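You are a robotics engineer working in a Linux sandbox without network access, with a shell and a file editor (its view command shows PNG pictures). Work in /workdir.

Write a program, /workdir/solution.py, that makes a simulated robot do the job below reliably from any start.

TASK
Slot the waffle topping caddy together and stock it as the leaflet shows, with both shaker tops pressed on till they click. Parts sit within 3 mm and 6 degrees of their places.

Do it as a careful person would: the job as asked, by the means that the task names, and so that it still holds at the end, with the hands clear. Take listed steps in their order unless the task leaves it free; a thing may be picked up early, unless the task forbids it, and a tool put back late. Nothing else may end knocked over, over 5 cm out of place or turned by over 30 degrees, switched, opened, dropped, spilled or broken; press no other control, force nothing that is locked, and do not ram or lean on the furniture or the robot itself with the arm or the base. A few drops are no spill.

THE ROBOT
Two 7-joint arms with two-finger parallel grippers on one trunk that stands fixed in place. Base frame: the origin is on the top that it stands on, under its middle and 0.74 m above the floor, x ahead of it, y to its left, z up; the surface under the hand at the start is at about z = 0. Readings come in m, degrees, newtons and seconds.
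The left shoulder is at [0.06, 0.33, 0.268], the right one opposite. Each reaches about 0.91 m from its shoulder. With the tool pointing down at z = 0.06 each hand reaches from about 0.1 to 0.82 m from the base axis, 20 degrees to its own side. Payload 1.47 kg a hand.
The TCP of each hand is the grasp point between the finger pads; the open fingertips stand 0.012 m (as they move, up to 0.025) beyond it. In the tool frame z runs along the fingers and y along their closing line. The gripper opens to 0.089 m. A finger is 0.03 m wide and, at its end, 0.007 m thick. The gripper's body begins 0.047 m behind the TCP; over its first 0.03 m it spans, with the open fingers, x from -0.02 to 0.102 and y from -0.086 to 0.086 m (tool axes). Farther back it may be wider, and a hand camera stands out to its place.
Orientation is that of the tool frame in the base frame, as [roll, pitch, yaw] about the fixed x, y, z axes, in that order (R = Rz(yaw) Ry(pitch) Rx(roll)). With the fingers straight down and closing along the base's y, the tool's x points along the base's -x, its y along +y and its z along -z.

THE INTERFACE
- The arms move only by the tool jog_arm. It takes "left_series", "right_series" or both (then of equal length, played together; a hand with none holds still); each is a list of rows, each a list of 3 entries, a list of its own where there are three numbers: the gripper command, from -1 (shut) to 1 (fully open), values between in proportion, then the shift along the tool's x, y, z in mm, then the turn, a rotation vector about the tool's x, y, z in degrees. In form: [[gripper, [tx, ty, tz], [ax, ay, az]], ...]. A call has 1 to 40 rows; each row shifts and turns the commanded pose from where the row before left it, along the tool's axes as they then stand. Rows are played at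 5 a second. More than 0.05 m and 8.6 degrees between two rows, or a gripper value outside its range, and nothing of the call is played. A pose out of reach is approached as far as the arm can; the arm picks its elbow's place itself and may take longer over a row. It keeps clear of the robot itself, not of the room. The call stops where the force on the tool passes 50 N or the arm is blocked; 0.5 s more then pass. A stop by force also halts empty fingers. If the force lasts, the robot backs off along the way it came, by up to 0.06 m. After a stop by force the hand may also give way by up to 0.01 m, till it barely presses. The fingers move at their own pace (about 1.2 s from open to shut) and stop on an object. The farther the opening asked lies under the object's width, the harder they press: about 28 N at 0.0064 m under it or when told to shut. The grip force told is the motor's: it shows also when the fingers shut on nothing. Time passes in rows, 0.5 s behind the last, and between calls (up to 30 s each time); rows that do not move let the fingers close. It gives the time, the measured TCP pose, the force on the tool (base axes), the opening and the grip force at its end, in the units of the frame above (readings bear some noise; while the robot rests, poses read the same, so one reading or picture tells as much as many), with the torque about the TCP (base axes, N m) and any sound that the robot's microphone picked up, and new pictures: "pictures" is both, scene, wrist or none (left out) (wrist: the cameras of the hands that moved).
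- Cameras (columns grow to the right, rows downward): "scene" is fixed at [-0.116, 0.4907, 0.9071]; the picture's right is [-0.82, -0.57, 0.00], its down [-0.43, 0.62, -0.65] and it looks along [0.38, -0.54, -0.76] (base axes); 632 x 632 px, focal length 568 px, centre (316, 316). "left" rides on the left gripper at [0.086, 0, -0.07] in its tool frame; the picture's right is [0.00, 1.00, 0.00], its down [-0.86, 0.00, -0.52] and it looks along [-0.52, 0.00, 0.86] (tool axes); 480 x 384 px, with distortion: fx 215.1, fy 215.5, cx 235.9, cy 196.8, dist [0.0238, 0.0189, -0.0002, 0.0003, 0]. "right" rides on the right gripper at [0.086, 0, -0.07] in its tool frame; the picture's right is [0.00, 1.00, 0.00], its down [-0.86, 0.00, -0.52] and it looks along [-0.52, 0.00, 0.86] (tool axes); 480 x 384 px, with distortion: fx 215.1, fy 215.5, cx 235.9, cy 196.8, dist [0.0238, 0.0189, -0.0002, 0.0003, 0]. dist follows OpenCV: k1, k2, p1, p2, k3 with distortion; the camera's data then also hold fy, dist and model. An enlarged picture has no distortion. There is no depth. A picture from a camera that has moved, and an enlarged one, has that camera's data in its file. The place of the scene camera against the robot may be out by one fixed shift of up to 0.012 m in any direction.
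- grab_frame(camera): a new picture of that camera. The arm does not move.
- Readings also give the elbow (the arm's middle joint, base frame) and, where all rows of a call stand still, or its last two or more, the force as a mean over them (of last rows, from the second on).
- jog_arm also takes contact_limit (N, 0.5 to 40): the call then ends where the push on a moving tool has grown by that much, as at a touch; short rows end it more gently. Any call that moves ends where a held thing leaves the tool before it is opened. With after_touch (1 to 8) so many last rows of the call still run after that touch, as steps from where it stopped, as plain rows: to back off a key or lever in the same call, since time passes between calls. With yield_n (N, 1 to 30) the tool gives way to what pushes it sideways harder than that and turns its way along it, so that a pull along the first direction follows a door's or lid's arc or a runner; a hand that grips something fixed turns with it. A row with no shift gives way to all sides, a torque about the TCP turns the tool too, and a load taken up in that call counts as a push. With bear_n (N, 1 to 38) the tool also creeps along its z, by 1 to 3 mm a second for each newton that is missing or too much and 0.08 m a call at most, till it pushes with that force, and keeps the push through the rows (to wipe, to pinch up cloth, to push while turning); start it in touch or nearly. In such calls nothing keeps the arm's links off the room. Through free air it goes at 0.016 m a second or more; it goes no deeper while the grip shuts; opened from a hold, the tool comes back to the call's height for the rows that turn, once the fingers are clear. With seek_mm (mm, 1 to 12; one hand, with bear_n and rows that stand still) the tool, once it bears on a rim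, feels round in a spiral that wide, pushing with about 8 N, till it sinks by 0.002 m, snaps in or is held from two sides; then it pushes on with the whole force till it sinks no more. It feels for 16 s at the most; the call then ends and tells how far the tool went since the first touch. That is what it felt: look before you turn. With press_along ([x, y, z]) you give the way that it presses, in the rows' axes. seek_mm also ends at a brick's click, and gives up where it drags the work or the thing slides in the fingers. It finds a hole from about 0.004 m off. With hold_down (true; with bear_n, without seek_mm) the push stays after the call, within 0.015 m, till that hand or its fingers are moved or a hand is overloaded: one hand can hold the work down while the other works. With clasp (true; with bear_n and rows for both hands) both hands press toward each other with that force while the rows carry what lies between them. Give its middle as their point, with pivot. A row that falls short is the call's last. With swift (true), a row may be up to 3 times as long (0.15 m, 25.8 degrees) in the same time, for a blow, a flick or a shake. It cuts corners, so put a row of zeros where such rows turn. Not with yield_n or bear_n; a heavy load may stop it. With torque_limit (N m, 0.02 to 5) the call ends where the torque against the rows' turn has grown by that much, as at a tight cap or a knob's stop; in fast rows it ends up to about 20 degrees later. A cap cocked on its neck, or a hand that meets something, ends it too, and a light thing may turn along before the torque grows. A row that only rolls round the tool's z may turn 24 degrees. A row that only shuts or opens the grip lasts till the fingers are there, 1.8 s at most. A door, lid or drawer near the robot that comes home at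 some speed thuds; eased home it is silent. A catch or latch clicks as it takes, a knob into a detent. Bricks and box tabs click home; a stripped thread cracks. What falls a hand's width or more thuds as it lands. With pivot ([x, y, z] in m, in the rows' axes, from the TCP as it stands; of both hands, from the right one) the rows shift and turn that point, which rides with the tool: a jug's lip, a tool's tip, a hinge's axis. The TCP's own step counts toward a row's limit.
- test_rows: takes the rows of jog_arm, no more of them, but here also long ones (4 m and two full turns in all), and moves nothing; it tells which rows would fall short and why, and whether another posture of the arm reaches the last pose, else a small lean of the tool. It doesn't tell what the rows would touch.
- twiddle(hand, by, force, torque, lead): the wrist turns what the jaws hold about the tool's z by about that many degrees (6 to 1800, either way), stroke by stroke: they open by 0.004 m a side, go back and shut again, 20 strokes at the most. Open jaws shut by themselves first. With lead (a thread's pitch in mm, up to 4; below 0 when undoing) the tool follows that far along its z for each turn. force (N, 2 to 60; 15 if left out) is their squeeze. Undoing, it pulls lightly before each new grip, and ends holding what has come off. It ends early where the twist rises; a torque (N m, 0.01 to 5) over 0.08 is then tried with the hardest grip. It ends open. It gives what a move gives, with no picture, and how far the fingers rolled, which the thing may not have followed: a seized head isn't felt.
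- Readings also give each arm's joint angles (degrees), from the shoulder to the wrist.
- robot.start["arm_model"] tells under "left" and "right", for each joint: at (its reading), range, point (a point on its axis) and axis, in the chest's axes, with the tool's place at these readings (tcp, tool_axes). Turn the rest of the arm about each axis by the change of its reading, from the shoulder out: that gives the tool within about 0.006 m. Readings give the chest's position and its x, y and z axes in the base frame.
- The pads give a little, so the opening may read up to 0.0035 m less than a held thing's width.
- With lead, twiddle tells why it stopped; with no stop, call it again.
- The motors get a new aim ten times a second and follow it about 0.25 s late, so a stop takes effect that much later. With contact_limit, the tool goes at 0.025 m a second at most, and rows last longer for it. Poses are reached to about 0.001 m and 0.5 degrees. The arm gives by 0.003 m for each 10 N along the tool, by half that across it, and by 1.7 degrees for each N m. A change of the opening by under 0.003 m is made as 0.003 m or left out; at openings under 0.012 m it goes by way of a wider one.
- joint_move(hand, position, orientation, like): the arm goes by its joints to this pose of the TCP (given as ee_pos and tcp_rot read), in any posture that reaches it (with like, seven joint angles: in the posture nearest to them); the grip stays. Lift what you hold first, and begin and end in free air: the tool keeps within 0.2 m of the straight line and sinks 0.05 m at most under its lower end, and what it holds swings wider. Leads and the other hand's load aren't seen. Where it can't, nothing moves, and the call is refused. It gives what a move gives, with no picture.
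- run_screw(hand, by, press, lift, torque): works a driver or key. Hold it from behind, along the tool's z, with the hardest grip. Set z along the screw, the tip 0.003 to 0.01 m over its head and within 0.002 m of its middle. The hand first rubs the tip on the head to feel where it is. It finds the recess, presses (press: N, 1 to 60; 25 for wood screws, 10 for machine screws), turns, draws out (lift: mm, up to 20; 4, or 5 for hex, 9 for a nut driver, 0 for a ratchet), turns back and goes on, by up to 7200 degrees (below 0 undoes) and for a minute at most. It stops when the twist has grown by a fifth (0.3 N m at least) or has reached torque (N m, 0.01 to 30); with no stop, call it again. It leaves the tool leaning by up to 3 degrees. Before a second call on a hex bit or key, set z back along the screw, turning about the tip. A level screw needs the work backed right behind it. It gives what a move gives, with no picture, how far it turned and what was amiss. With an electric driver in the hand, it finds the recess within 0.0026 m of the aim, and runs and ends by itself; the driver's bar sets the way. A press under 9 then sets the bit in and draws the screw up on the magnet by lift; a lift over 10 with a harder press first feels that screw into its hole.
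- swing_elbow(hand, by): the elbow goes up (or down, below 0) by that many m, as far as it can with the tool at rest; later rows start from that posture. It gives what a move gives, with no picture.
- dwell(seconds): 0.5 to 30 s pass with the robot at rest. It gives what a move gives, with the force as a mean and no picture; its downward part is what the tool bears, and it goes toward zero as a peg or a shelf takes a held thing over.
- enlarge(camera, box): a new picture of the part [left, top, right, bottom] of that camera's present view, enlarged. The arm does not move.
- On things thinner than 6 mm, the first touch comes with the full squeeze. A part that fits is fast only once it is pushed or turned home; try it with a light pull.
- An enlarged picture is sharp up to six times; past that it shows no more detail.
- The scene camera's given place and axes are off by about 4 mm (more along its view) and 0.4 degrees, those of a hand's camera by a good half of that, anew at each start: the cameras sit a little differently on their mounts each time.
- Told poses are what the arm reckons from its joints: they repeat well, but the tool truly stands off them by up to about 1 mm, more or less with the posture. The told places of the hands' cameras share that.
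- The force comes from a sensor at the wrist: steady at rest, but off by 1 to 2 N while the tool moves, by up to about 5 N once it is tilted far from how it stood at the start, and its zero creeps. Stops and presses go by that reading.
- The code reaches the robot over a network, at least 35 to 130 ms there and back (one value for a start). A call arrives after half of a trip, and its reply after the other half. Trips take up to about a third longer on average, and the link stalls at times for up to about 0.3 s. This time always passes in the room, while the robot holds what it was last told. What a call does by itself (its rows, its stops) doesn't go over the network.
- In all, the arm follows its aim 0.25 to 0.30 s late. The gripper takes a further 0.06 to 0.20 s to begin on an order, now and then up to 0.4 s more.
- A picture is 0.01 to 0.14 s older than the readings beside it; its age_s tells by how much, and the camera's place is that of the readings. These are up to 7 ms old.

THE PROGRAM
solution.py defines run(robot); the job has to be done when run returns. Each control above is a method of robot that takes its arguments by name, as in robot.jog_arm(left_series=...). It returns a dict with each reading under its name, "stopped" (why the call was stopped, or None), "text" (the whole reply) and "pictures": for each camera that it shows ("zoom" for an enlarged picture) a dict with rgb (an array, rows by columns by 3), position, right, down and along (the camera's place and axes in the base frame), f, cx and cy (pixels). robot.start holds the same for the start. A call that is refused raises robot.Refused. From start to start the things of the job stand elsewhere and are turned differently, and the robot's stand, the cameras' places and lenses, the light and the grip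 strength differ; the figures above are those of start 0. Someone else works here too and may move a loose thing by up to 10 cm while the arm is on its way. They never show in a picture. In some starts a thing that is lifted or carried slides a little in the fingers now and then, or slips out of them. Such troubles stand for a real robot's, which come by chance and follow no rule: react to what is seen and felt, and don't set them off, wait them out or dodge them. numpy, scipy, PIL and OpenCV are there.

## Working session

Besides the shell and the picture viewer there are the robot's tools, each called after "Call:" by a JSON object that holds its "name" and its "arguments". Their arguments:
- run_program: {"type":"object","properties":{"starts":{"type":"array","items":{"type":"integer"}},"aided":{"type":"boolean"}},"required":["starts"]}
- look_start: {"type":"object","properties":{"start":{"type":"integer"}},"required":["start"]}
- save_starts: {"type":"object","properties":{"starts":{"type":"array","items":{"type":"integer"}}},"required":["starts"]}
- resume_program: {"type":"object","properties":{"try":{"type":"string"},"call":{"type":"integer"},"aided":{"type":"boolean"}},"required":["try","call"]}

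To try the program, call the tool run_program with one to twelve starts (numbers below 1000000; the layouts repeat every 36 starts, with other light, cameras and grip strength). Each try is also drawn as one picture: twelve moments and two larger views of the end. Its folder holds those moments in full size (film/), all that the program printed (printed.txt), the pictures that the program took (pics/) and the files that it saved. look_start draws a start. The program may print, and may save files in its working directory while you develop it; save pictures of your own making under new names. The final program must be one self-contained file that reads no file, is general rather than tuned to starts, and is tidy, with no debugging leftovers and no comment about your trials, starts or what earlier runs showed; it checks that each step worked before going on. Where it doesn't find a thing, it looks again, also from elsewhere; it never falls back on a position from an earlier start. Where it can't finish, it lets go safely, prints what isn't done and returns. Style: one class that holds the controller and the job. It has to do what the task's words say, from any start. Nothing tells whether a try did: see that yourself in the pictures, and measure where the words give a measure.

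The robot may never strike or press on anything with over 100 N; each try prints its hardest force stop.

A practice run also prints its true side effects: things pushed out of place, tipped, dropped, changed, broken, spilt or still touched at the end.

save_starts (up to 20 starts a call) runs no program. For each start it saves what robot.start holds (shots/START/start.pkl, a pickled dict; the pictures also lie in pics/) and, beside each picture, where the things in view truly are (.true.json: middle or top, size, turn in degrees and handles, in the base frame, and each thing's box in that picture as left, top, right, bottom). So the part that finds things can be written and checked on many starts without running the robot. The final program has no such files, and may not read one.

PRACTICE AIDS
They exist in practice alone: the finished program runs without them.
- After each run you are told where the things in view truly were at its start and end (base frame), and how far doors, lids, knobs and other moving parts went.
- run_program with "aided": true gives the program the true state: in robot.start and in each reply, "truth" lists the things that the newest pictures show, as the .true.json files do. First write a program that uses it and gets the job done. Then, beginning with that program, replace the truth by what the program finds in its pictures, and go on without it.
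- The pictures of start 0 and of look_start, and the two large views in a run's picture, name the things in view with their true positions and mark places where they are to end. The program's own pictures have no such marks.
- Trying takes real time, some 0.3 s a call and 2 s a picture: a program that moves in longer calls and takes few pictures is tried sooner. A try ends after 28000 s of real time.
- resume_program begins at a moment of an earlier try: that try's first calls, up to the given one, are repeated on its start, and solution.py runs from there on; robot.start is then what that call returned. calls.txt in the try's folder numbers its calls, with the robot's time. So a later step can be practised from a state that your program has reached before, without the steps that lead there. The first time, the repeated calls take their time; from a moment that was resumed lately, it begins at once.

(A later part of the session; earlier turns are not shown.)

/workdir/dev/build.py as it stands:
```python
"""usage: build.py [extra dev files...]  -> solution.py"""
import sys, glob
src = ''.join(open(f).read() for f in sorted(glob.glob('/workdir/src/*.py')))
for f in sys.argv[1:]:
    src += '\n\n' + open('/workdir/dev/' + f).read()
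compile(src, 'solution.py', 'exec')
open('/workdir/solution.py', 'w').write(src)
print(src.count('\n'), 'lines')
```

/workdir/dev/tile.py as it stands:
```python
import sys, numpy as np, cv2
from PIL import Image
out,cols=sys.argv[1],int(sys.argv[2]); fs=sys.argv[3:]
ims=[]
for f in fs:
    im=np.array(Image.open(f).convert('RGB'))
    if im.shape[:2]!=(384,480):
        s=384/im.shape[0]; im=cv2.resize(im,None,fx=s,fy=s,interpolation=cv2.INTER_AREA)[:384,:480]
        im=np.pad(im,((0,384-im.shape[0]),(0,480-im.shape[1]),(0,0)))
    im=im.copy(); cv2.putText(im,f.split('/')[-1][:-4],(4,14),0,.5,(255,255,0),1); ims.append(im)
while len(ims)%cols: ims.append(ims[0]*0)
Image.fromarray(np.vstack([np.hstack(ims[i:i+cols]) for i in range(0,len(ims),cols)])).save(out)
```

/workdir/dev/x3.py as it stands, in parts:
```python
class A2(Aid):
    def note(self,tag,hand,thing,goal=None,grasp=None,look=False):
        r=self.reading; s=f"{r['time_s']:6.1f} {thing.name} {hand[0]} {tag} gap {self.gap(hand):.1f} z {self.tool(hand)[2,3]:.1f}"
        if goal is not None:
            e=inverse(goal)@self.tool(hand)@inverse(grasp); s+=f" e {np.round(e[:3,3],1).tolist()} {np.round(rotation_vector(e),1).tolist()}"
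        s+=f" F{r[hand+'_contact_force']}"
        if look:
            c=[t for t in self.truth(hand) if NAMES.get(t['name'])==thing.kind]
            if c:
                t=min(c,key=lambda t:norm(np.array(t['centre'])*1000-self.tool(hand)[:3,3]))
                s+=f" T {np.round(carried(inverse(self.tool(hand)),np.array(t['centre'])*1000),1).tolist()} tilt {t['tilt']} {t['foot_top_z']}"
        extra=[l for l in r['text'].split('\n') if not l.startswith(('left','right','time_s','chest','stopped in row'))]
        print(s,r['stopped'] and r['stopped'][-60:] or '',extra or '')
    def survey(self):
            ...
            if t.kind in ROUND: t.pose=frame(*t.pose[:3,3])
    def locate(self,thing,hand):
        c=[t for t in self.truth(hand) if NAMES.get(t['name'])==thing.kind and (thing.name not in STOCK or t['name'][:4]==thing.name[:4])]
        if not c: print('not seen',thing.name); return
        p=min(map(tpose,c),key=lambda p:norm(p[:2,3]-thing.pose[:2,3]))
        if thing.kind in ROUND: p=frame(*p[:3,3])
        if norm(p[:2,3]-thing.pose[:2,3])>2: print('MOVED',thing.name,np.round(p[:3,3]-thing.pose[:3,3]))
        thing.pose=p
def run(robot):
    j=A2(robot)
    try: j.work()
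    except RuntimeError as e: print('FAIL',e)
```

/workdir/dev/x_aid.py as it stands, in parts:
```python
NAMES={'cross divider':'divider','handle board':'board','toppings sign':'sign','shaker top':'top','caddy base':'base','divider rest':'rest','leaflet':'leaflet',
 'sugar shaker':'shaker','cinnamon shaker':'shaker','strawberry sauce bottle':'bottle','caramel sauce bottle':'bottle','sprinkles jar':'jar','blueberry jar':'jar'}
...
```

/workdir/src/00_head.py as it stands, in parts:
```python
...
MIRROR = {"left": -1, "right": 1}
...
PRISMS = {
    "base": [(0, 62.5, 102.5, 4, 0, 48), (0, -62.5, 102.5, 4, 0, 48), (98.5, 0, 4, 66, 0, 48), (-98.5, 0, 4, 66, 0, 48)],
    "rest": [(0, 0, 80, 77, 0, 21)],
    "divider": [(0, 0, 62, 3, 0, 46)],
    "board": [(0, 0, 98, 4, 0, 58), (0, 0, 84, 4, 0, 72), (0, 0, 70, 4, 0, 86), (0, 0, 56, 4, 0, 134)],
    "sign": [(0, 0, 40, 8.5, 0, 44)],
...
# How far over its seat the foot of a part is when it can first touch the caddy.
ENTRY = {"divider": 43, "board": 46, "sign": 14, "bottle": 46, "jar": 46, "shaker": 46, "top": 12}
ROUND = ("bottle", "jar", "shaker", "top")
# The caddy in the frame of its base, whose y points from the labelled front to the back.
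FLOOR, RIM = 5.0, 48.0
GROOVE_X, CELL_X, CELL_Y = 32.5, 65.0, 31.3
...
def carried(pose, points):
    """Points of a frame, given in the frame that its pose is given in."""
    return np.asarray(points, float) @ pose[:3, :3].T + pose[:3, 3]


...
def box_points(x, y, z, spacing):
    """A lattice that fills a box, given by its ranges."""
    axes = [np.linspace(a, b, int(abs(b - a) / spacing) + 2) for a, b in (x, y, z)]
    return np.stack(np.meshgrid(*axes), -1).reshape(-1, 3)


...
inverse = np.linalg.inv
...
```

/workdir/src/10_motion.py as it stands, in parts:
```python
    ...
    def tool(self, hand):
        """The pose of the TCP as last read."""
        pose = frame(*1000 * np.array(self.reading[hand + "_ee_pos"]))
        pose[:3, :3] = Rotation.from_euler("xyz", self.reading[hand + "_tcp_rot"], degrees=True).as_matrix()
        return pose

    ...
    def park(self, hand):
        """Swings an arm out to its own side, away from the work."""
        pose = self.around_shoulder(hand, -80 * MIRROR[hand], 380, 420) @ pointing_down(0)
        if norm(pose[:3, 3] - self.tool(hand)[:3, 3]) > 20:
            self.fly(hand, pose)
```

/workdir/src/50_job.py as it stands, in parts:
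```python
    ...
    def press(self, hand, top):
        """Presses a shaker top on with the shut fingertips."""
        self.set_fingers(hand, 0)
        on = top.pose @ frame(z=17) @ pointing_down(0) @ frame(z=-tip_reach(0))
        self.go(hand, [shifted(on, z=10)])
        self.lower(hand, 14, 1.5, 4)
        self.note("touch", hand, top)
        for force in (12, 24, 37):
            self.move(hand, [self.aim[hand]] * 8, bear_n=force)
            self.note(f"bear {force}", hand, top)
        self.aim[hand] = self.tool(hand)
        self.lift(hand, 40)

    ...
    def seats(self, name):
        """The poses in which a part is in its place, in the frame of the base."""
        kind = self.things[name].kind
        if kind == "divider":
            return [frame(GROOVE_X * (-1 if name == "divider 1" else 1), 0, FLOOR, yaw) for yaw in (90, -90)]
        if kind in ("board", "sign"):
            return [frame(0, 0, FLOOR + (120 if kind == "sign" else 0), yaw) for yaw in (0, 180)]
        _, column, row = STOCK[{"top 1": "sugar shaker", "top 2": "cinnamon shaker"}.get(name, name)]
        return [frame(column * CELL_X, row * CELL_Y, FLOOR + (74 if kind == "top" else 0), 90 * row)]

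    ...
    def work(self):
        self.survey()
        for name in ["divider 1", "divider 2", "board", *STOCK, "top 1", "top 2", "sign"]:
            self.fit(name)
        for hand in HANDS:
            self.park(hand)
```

```bash
cd /workdir; cat runs/016_start0/printed.txt | cut -c1-200
```

```text
  48.4 divider 1 l shut gap 6.0 z 59.8 F[0.3, -0.4, 1.4]  
  49.6 divider 1 l lifted gap 6.0 z 79.4 F[0.0, 0.2, -0.2] T [0.9, 0.5, 31.4] tilt 0 [0.025, 0.071]  
  52.5 divider 1 l over gap 6.0 z 118.2 F[0.0, 0.1, -0.1] T [1.1, -0.2, 32.2] tilt 0 [0.063, 0.109]  
  58.1 divider 1 l tap 0 0 True gap 6.0 z 98.6 e [-1.4, -0.5, 38.9] [-0.1, 0.1, -0.1] F[0.2, 0.2, -0.1]  
  61.1 divider 1 l near gap 6.0 z 62.7 e [-1.0, -0.9, 3.0] [-0.1, 0.1, -0.1] F[-0.1, 0.0, 1.2]  
  62.4 divider 1 l seat gap 6.0 z 62.7 e [-1.1, -0.9, 3.0] [-0.1, 0.1, -0.1] F[-0.9, 0.5, 1.7] ose now lies on the row's line, as far along as the tool got 
  65.7 divider 1 l done gap 14.8 z 104.1 F[0.0, 0.0, 0.0] T [1.3, -0.2, 73.1] tilt 0 [0.008, 0.054]  
  85.2 divider 2 l lifted gap 6.0 z 104.7 F[0.0, -0.1, 0.0] T [-0.1, -0.3, 31.7] tilt 0 [0.05, 0.096]  
  88.1 divider 2 l over gap 6.0 z 118.2 F[-0.1, 0.0, 0.0] T [0.2, -0.3, 31.2] tilt 0 [0.063, 0.11]  
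  94.1 divider 2 l tap 0 0 True gap 6.0 z 98.6 e [-0.4, -0.5, 38.9] [-0.3, 0.3, 0.2] F[0.0, -0.3, 0.0]  
  97.1 divider 2 l near gap 6.0 z 62.6 e [-0.3, -0.2, 2.9] [-0.2, 0.2, 0.2] F[-0.2, -0.3, 0.6]  
  98.4 divider 2 l seat gap 6.0 z 62.6 e [-0.1, -0.3, 2.9] [-0.2, 0.2, 0.2] F[-0.1, -0.1, 0.8] ose now lies on the row's line, as far along as the tool got 
 101.2 divider 2 l done gap 14.8 z 103.0 F[0.0, -0.1, -0.1] T [0.2, 0.6, 72.0] tilt 0 [0.008, 0.054]  
 115.0 board l shut gap 8.0 z 143.1 F[-0.2, 0.1, 0.0]  
 116.3 board l lifted gap 8.0 z 163.0 F[0.1, -0.1, -1.1] T [-1.0, 0.2, 71.0] tilt 0 [0.025, 0.159]  
 119.4 board l over gap 8.0 z 204.2 F[-0.3, 0.1, -0.9] T [-0.5, -0.4, 71.2] tilt 0 [0.066, 0.201]  
 123.6 board l tap 0 0 True gap 8.0 z 182.0 e [0.3, 0.2, 39.2] [0.1, 0.0, 0.1] F[-0.1, -0.3, -1.3]  
 126.8 board l near gap 8.0 z 146.3 e [0.3, 0.5, 3.5] [0.1, 0.0, 0.1] F[0.0, -0.1, -0.7]  
 128.2 board l seat gap 8.0 z 146.1 e [0.7, 0.6, 3.3] [0.1, -0.1, 0.1] F[-0.1, 0.2, 0.3] ose now lies on the row's line, as far along as the tool got 
 131.0 board l done gap 17.2 z 192.6 F[0.2, 0.0, -0.2] T [-0.5, 0.0, 117.6] tilt 0 [0.008, 0.142]  
 145.1 blueberry jar l shut gap 47.9 z 75.9 F[-0.1, -0.2, 0.3]  
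 146.3 blueberry jar l lifted gap 47.9 z 96.2 F[-0.2, -0.3, -1.7] T [-1.1, 0.1, 32.2] tilt 0 [0.02, 0.108]  
 153.3 blueberry jar l over gap 47.9 z 142.3 F[0.1, -0.2, -1.5] T [-0.8, 0.0, 33.3] tilt 0 [0.066, 0.153]  
 156.9 blueberry jar l tap 0 0 True gap 47.9 z 122.8 e [-0.4, 0.1, 41.9] [-0.1, 0.0, -0.1] F[0.0, 0.0, -1.6]  
 160.1 blueberry jar l near gap 47.9 z 84.1 e [-0.2, -0.2, 3.2] [-0.1, 0.0, -0.1] F[0.0, -0.2, -1.6]  
 161.4 blueberry jar l seat gap 47.9 z 84.4 e [-0.3, -0.0, 3.5] [-0.1, 0.0, -0.1] F[-0.2, 0.0, -1.7] ose now lies on the row's line, as far along as the tool got 
 164.9 blueberry jar l done gap 54.1 z 143.2 F[0.1, 0.0, 0.0] T [-1.2, -0.7, 91.2] tilt 0 [0.008, 0.095]  
 200.2 strawberry bottle r shut gap 46.7 z 92.6 F[0.0, -0.1, 1.0]  
 201.4 strawberry bottle r lifted gap 46.7 z 112.9 F[-0.1, -0.1, -1.5] T [2.4, 0.1, 28.8] tilt 0 [0.02, 0.15]  
 205.9 strawberry bottle r over gap 46.7 z 158.7 F[-0.1, 0.2, -2.1] T [1.8, -0.2, 28.8] tilt 0 [0.066, 0.196]  
 209.6 strawberry bottle r tap 0 0 True gap 46.7 z 138.8 e [-0.2, 0.5, 41.2] [-0.1, 0.1, 0.0] F[0.4, 0.0, -2.2]  
 212.8 strawberry bottle r near gap 46.7 z 100.8 e [-0.3, -0.4, 3.2] [-0.1, 0.1, 0.0] F[-0.3, 0.1, 0.3]  
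 214.3 strawberry bottle r seat gap 46.7 z 100.8 e [-0.4, -0.6, 3.2] [-0.1, 0.1, 0.0] F[0.3, 0.1, -1.9] ose now lies on the row's line, as far along as the tool got 
 218.4 strawberry bottle r done gap 54.1 z 188.3 F[-0.2, 0.3, -0.2] T [31.8, -0.8, 111.1] tilt 0 [0.008, 0.138]  
 232.0 caramel bottle r shut gap 46.1 z 90.3 F[-0.3, 0.0, 0.9]  
 233.2 caramel bottle r lifted gap 46.1 z 110.8 F[0.1, 0.2, -2.0] T [-0.7, -0.1, 24.8] tilt 0 [0.021, 0.151]  
 236.7 caramel bottle r over gap 46.1 z 155.4 F[0.2, 0.1, -1.9] T [-0.7, 0.1, 25.4] tilt 0 [0.065, 0.196]  
 245.1 caramel bottle r tap 0 0 True gap 46.1 z 136.7 e [-0.0, 1.0, 41.8] [0.1, -0.1, 0.2] F[0.1, 0.2, -2.1]  
 248.3 caramel bottle r near gap 46.1 z 98.3 e [-0.0, 0.7, 3.4] [0.1, -0.1, 0.2] F[-0.3, 0.3, -1.6]  
 249.7 caramel bottle r seat gap 46.1 z 98.1 e [0.2, 0.9, 3.2] [0.1, -0.1, 0.2] F[-0.2, 0.5, -1.8] ose now lies on the row's line, as far along as the tool got 
 253.9 caramel bottle r done gap 53.6 z 185.9 F[0.2, 0.1, 0.0] T [-0.3, -1.0, 112.9] tilt 0 [0.008, 0.138]  
 283.4 sprinkles jar r shut gap 47.6 z 78.6 F[-0.2, 0.1, 0.3]  
 284.6 sprinkles jar r lifted gap 47.6 z 98.8 F[-0.1, 0.2, -1.8] T [3.5, -0.3, 35.8] tilt 0 [0.02, 0.107]  
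 291.5 sprinkles jar r over gap 47.6 z 143.8 F[0.1, 0.0, -1.4] T [3.9, 0.5, 35.7] tilt 1 [0.065, 0.153]  
 295.1 sprinkles jar r tap 0 0 True gap 47.6 z 124.4 e [-0.1, 0.1, 40.7] [0.2, -0.1, -0.1] F[0.3, 0.1, -1.1]  
 298.3 sprinkles jar r near gap 47.6 z 87.0 e [-0.3, 0.4, 3.3] [0.2, -0.1, -0.1] F[-0.1, 0.2, -1.6]  
 299.8 sprinkles jar r seat gap 47.6 z 86.8 e [-0.2, 0.3, 3.1] [0.2, -0.1, -0.1] F[0.2, 0.3, -1.4] ose now lies on the row's line, as far along as the tool got 
 303.7 sprinkles jar r done gap 54.1 z 145.1 F[-0.2, 0.2, 0.1] T [23.3, 0.5, 90.6] tilt 0 [0.008, 0.095]  
 318.2 sugar shaker r shut gap 47.3 z 81.1 F[-0.3, 0.2, 0.7]  
 319.4 sugar shaker r lifted gap 47.3 z 101.8 F[-0.2, 0.2, -1.7] T [3.2, -0.7, 37.8] tilt 0 [0.021, 0.107]  
 327.5 sugar shaker r over gap 47.3 z 147.6 F[-0.2, 0.0, -1.7] T [3.5, 0.4, 38.6] tilt 0 [0.066, 0.152]  
 332.4 sugar shaker r tap 0 0 True gap 47.3 z 127.3 e [-0.7, 0.2, 41.7] [-0.1, 0.2, 0.0] F[-0.3, 0.4, -1.5]  
 335.6 sugar shaker r near gap 47.3 z 89.3 e [-0.7, -0.2, 3.7] [-0.1, 0.2, 0.1] F[0.0, -0.1, 0.0]  
 336.9 sugar shaker r seat gap 47.3 z 89.3 e [-0.6, -0.3, 3.7] [-0.1, 0.2, 0.1] F[0.2, 0.0, 0.5] ose now lies on the row's line, as far along as the tool got 
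 339.9 sugar shaker r done gap 53.6 z 143.6 F[-0.1, 0.2, -0.2] T [12.6, 0.1, 91.8] tilt 0 [0.008, 0.094]  
 357.8 cinnamon shaker r shut gap 47.6 z 81.2 F[0.1, -0.1, 0.4]  
 359.0 cinnamon shaker r lifted gap 47.6 z 101.1 F[-0.3, 0.1, -1.4] T [2.8, -0.4, 38.2] tilt 0 [0.02, 0.106]  
 367.1 cinnamon shaker r over gap 47.6 z 147.7 F[-0.5, 0.1, -1.5] T [2.2, 0.2, 37.9] tilt 0 [0.066, 0.153]  
 375.7 cinnamon shaker r tap 0 0 True gap 47.6 z 127.0 e [0.3, -0.2, 41.3] [-0.2, -0.3, 0.1] F[-0.6, 0.0, -1.4]  
 378.9 cinnamon shaker r near gap 47.6 z 89.3 e [0.5, -0.3, 3.6] [-0.2, -0.2, 0.1] F[-0.8, -0.2, 1.4]  
 380.1 cinnamon shaker r seat gap 47.6 z 89.3 e [0.5, -0.3, 3.6] [-0.2, -0.2, 0.1] F[-0.3, 0.2, 0.5] ose now lies on the row's line, as far along as the tool got 
 383.1 cinnamon shaker r done gap 54.1 z 144.2 F[-0.4, 0.5, -0.6] T [11.4, 0.0, 92.6] tilt 0 [0.008, 0.094]  
 402.9 top 1 l shut gap 45.6 z 26.3 F[0.2, -0.3, 0.3]  
 403.9 top 1 l lifted gap 45.6 z 46.4 F[0.1, -0.3, -0.3] T [0.4, -0.2, 18.4] tilt 0 [0.02, 0.037]  
 409.9 top 1 l over gap 45.6 z 132.6 F[0.1, -0.2, -0.2] T [0.3, -0.3, 17.6] tilt 0 [0.106, 0.123]  
 415.4 top 1 l tap 0 0 False gap 45.6 z 117.6 e [-0.5, 0.1, 12.5] [-0.0, -0.2, -0.2] F[-0.1, -0.2, 0.0] ose now lies on the row's line, as far along as the tool got 
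 423.4 top 1 l tap 0 0 False gap 45.6 z 117.2 e [-0.1, 0.3, 12.1] [-0.0, 0.2, 0.3] F[0.2, -0.2, 0.0] ose now lies on the row's line, as far along as the tool got 
 426.7 top 1 l tap 0 0.7 False gap 45.6 z 117.2 e [-0.1, 0.4, 12.1] [0.0, 0.2, -0.2] F[0.0, -0.3, 0.0] ose now lies on the row's line, as far along as the tool got 
 432.8 top 1 l tap 0 -0.7 True gap 45.2 z 112.5 e [-0.4, -0.8, 7.4] [0.1, 0.0, 0.1] F[0.1, -0.7, -0.1]  
 435.1 top 1 l seat gap 45.2 z 108.4 e [-0.6, -0.4, 3.3] [0.1, 0.0, 0.1] F[-0.2, -0.2, 0.9] ose now lies on the row's line, as far along as the tool got 
 441.8 top 1 l touch gap 0.0 z 126.0 F[-0.2, -0.2, 0.7] ose now lies on the row's line, as far along as the tool got 
 443.9 top 1 l bear 12 gap 0.0 z 125.8 F[-1.9, 2.0, 12.3]  
 446.2 top 1 l bear 24 gap 0.0 z 124.8 F[-4.3, 4.4, 23.5]  ['heard: snap']
 448.4 top 1 l bear 37 gap 0.0 z 124.9 F[-6.4, 7.3, 37.9]  
 450.9 top 1 l done gap 0.0 z 165.4 F[0.0, -0.4, -0.1] T [1.8, 3.2, 73.4] tilt 0 [0.083, 0.1]  
 468.6 top 2 r shut gap 46.7 z 25.9 F[-0.4, 0.2, 0.0]  
 469.8 top 2 r lifted gap 46.7 z 45.8 F[-0.4, 0.2, -0.2] T [-0.6, -0.4, 16.8] tilt 0 [0.02, 0.037]  
 475.9 top 2 r over gap 45.6 z 130.8 F[-0.2, -0.1, -0.5] T [-0.5, 0.2, 16.8] tilt 0 [0.105, 0.122]  
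 484.3 top 2 r tap 0 0 True gap 45.6 z 112.4 e [0.3, 0.2, 7.3] [0.1, 0.1, 0.2] F[-0.2, 0.1, -0.2]  
 486.2 top 2 r seat gap 45.6 z 110.4 e [0.2, -0.2, 5.3] [0.1, 0.1, 0.2] F[-0.1, -0.6, 0.7] ose now lies on the row's line, as far along as the tool got 
 493.6 top 2 r touch gap 0.0 z 125.8 F[-0.4, 0.0, 0.6] ose now lies on the row's line, as far along as the tool got 
 495.8 top 2 r bear 12 gap 0.0 z 125.4 F[-1.9, -2.6, 12.0]  
 498.0 top 2 r bear 24 gap 0.0 z 125.7 F[-2.7, -5.2, 22.5]  
 500.2 top 2 r bear 37 gap 0.0 z 124.8 F[-6.0, -7.7, 38.4]  ['heard: snap']
 502.9 top 2 r done gap 0.0 z 164.2 F[-0.7, 0.0, 0.0] T [1.4, -4.2, 72.2] tilt 0 [0.083, 0.1]  
 519.3 sign r shut gap 17.2 z 46.7 F[-0.1, 0.0, 0.2]  
 520.5 sign r lifted gap 17.2 z 66.8 F[-0.5, 0.4, 0.1] T [-0.2, -0.6, 24.8] tilt 0 [0.02, 0.064]  
 523.4 sign r over gap 17.2 z 200.7 F[-0.5, 0.2, -0.6] T [-0.5, 0.0, 24.7] tilt 0 [0.154, 0.198]  
 527.0 sign r tap 0 0 True gap 17.2 z 181.4 e [0.3, -0.6, 9.4] [-0.2, -0.2, -0.0] F[-0.3, 0.0, -0.4]  
 528.2 sign r near gap 17.2 z 175.1 e [0.3, -0.5, 3.1] [-0.2, -0.1, -0.0] F[-0.5, -0.2, -0.4]  
 530.0 sign r seat gap 17.2 z 174.6 e [0.4, -0.9, 2.6] [-0.2, -0.1, -0.0] F[-0.6, -0.1, 0.8] ose now lies on the row's line, as far along as the tool got 
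 533.0 sign r done gap 26.4 z 221.6 F[-0.5, 0.0, 0.2] T [0.3, 0.7, 71.6] tilt 0 [0.128, 0.172]  
```

View /workdir/runs/016_start0/film.png

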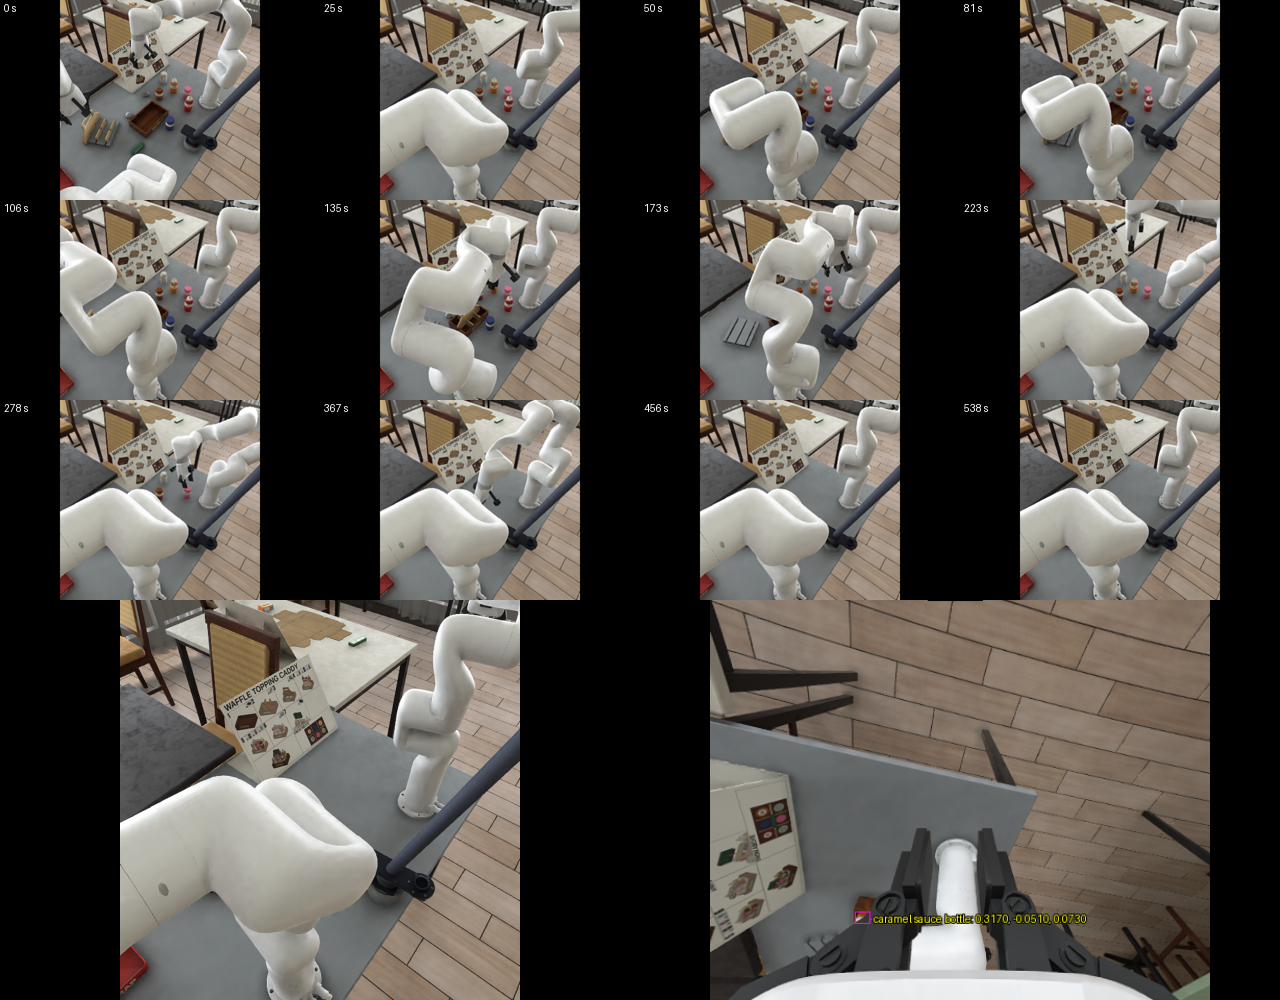

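```bash
cd /workdir && ls -la --time-style=full-iso runs/016_start0/pics | grep png | awk '{print $7,$9}' | sed 's/\.[0-9]* / /' | awk 'NR%4==0' | tr '\n' ' '; awk '{print $4}' runs/016_start0/calls.txt | sort | uniq -c; ls runs/016_start0/film
```

```text
00:00:00 006_left.png 00:00:00 017_right.png 00:00:00 026_right.png 00:00:00 040_left.png 00:00:00 059_left.png 00:00:00 078_left.png 00:00:00 104_left.png 00:00:00 127_left.png 00:00:00 165_right.png 00:00:00 183_right.png 00:00:00 198_right.png 00:00:00 242_right.png 00:00:00 262_right.png 00:00:00 280_right.png 00:00:00 301_right.png 00:00:00 318_left.png 00:00:00 362_right.png 00:00:00 396_right.png      72 grab_frame
    213 jog_arm
     39 joint_move
     40 test_rows
00_0s.png
01_25s.png
02_50s.png
03_81s.png
04_106s.png
05_135s.png
06_173s.png
07_223s.png
08_278s.png
09_367s.png
10_456s.png
11_538s.png
```

```bash
cd /workdir && P=runs/016_start0/pics; F=($(ls $P/*.png | tail -n +16)); echo ${#F[@]}; python dev/tile.py tmp/a.png 4 ${F[0]} ${F[2]} ${F[5]} ${F[7]} ${F[10]} ${F[12]} ${F[17]} ${F[38]} ${F[44]} ${F[47]} ${F[55]} ${F[57]}
```

```text
60
```

View /workdir/tmp/a.png

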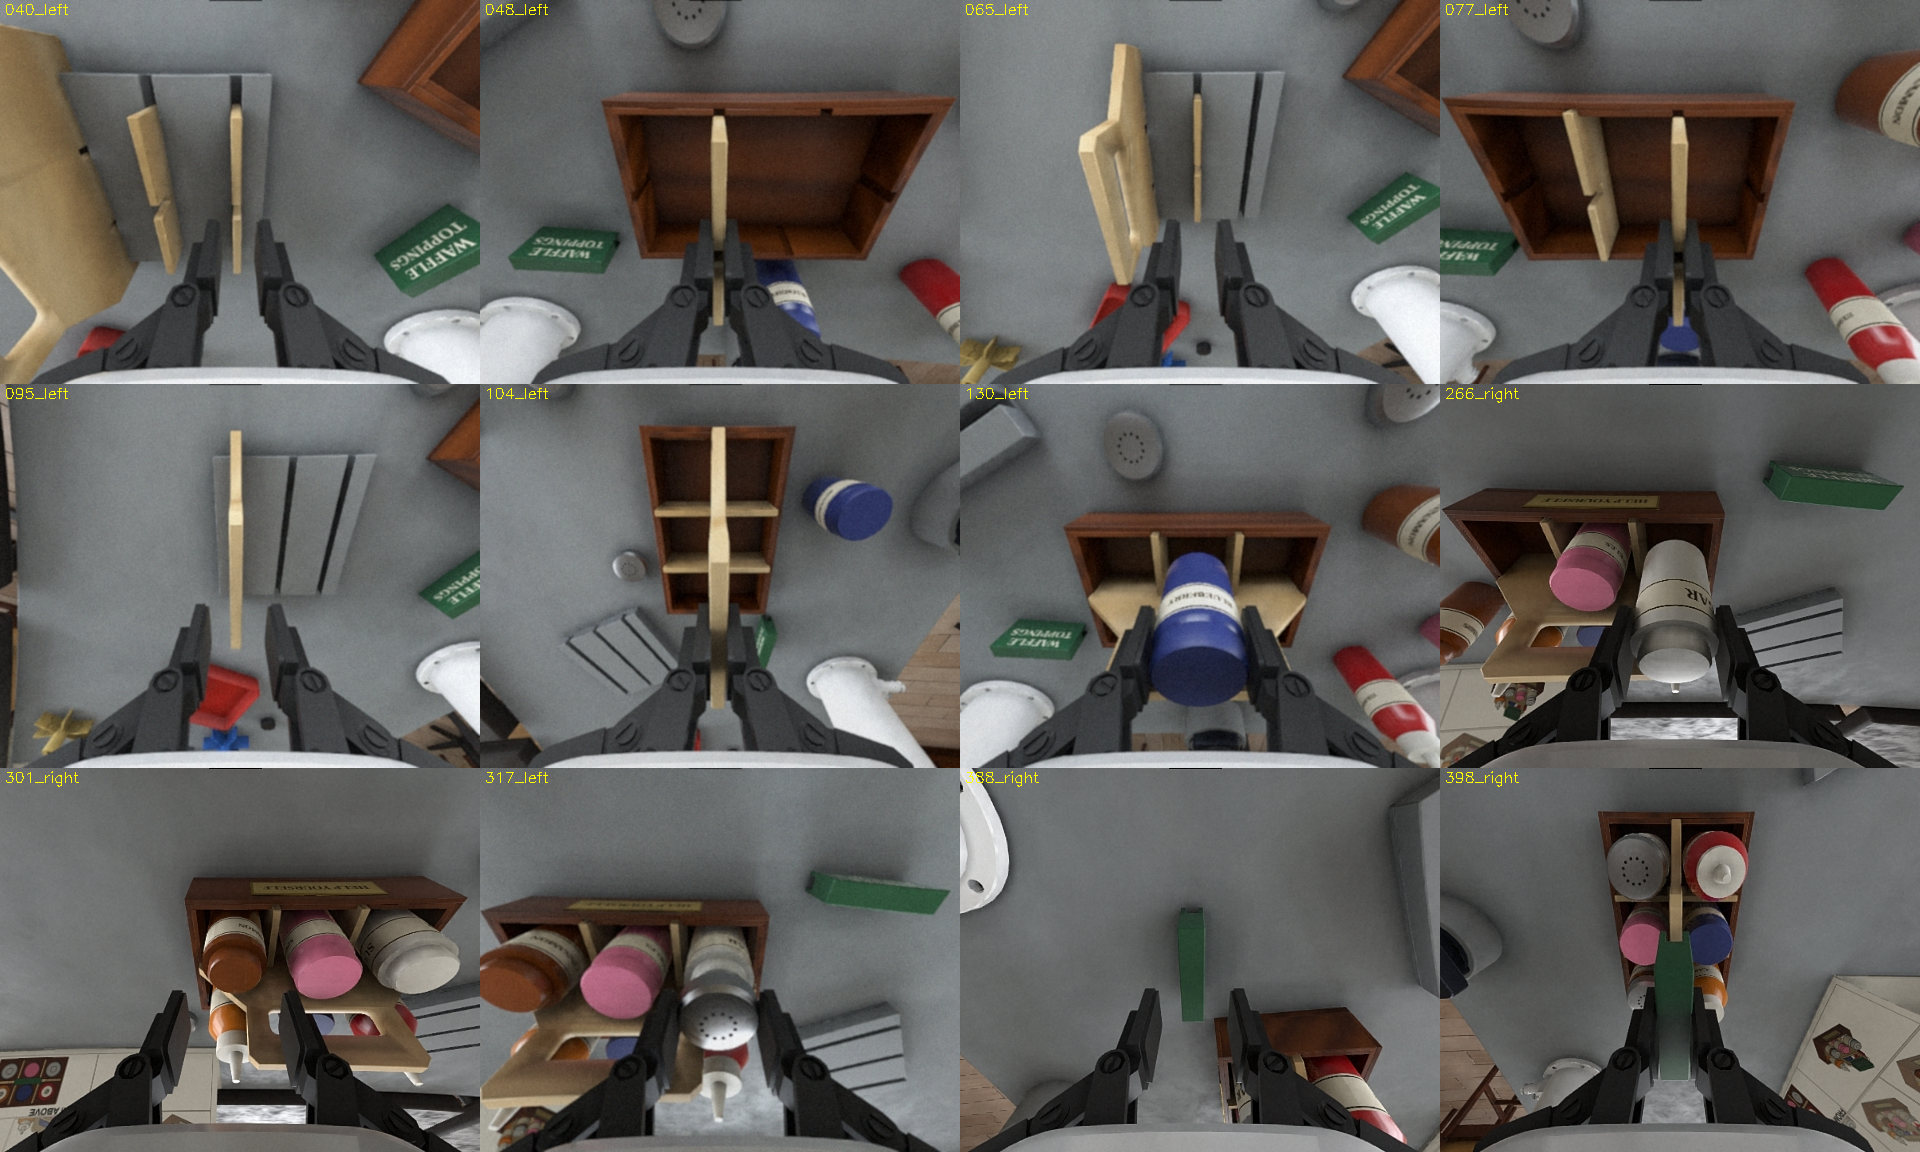

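```bash
cd /workdir && cat runs/006_start0/pics/013_zoom.json; echo; cat runs/006_start0/pics/011_right.json; echo; python - <<'E'
s=open('src/00_head.py').read()
s=s.replace("FLOOR, RIM = 5.0, 48.0","FLOOR, RIM = 8.0, 48.0").replace('"divider": 43,','"divider": 40,').replace('"top": 12}','"top": 11}')
open('src/00_head.py','w').write(s)
s=open('src/50_job.py').read()
s=s.replace('(74 if kind == "top"','(75 if kind == "top"')
s=s.replace('''        for force in (12, 24, 37):''','''        for force in (37,):''')
open('src/50_job.py','w').write(s)
s=open('src/10_motion.py').read()
s=s.replace("-80 * MIRROR[hand], 380, 420","-80 * MIRROR[hand], 330, 400")
open('src/10_motion.py','w').write(s)
s=open('dev/x3.py').read()
s=s.replace("        print(s,r['stopped']","        LOG(s,r['stopped']").replace("print('not seen'","LOG('not seen'").replace("print('MOVED'","LOG('MOVED'")
s=s.replace("r['stopped'][-60:]","r['stopped'][:70]")
s=s.replace("""        c=[t for t in self.truth(hand) if NAMES.get(t['name'])==thing.kind and""","""        self.zoom(hand,thing)
        c=[t for t in self.truth(hand) if NAMES.get(t['name'])==thing.kind and""")
s=s.replace("""    def locate(""","""    def zoom(self,hand,thing):
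        x,y,l,w,r,_=PRISMS[thing.kind][0] if thing.kind!='base' else (0,0,103,66,0,0)
        P=carried(inverse(self.tool(hand))@thing.pose,box_points((-l-r-8,l+r+8),(-w-r-8,w+r+8),(0,PRISMS[thing.kind][-1][-1]),999))-(86,0,-70)
        z=P@(-.52,0,.86); u=236+215*P[:,1]/z; v=197+215*(P@(-.86,0,-.52))/z
        s=min(max(np.ptp(u)/480,np.ptp(v)/384,1/6),1); cu=np.clip((u.max()+u.min())/2,240*s,480-240*s); cv=np.clip((v.max()+v.min())/2,192*s,384-192*s)
        self.robot.enlarge(camera=hand,box=[int(cu-240*s),int(cv-192*s),int(cu+240*s),int(cv+192*s)])
    def truth(self,hand,show=()): return self.robot.enlarge(camera=hand,box=[0,0,480,384])['truth']
    def locate(""")
s=s[:s.index("def run(robot)")]+'''
def run(robot):
    robot=Rec(robot); j=A2(robot)
    try: j.work()
    except Exception as e:
        import traceback; LOG(traceback.format_exc()[-600:]); print('FAIL',e)
    robot.save()
'''
open('dev/x3.py','w').write(s)
E
cat > dev/x_rec.py <<'E'
import time as _time, pickle as _pickle
_LOG=[]
def LOG(*a):
    _LOG.append(' '.join(str(x) for x in a))
    with open('log.txt','a') as f: f.write(_LOG[-1]+'\n')
def _strip(r):
    r=dict(r)
    if r.get('pictures'): r['pictures']={k:{a:b for a,b in p.items() if a!='rgb'} for k,p in r['pictures'].items()}
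    return r
class Rec:
    def __init__(s,robot): s.robot=robot; s.start=robot.start; s.Refused=robot.Refused; s.calls=[]; s.t=_time.time()
    def __getattr__(s,name):
        f=getattr(s.robot,name)
        def call(**k):
            t=_time.time()
            try: r=f(**k)
            except s.Refused as e:
                s.calls.append((name,k,str(e),_time.time()-t,len(_LOG))); LOG('REFUSED',name,str(e)[:150]); raise
            s.calls.append((name,k,_strip(r),_time.time()-t,len(_LOG))); return r
        return call
    def save(s):
        _pickle.dump((_strip(s.start),s.calls),open('rec.pkl','wb'))
        T={}
        for c in s.calls: T[c[0]]=T.get(c[0],0)+c[3]
        LOG('WALL',round(_time.time()-s.t),{k:(sum(c[0]==k for c in s.calls),round(v)) for k,v in T.items()})
E
python dev/build.py x_rec.py x_aid.py x3.py
```

```text
{"position": [0.4247, 0.0152, 0.2832], "right": [0.0042, -1.0, -0.0017], "down": [-0.7649, -0.0043, 0.6442], "along": [-0.6442, -0.0014, -0.7649], "f": 573.8, "cx": 238.4, "cy": 295.4, "age_s": 0.021}
{"position": [0.4247, 0.0152, 0.2831], "right": [0.0042, -1.0, -0.0016], "down": [-0.7648, -0.0043, 0.6442], "along": [-0.6442, -0.0014, -0.7648], "f": 215.1, "cx": 235.9, "cy": 196.8, "fy": 215.5, "dist": [0.0238, 0.0189, -0.0002, 0.0003, 0], "model": "radial", "age_s": 0.05}
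616 lines
```

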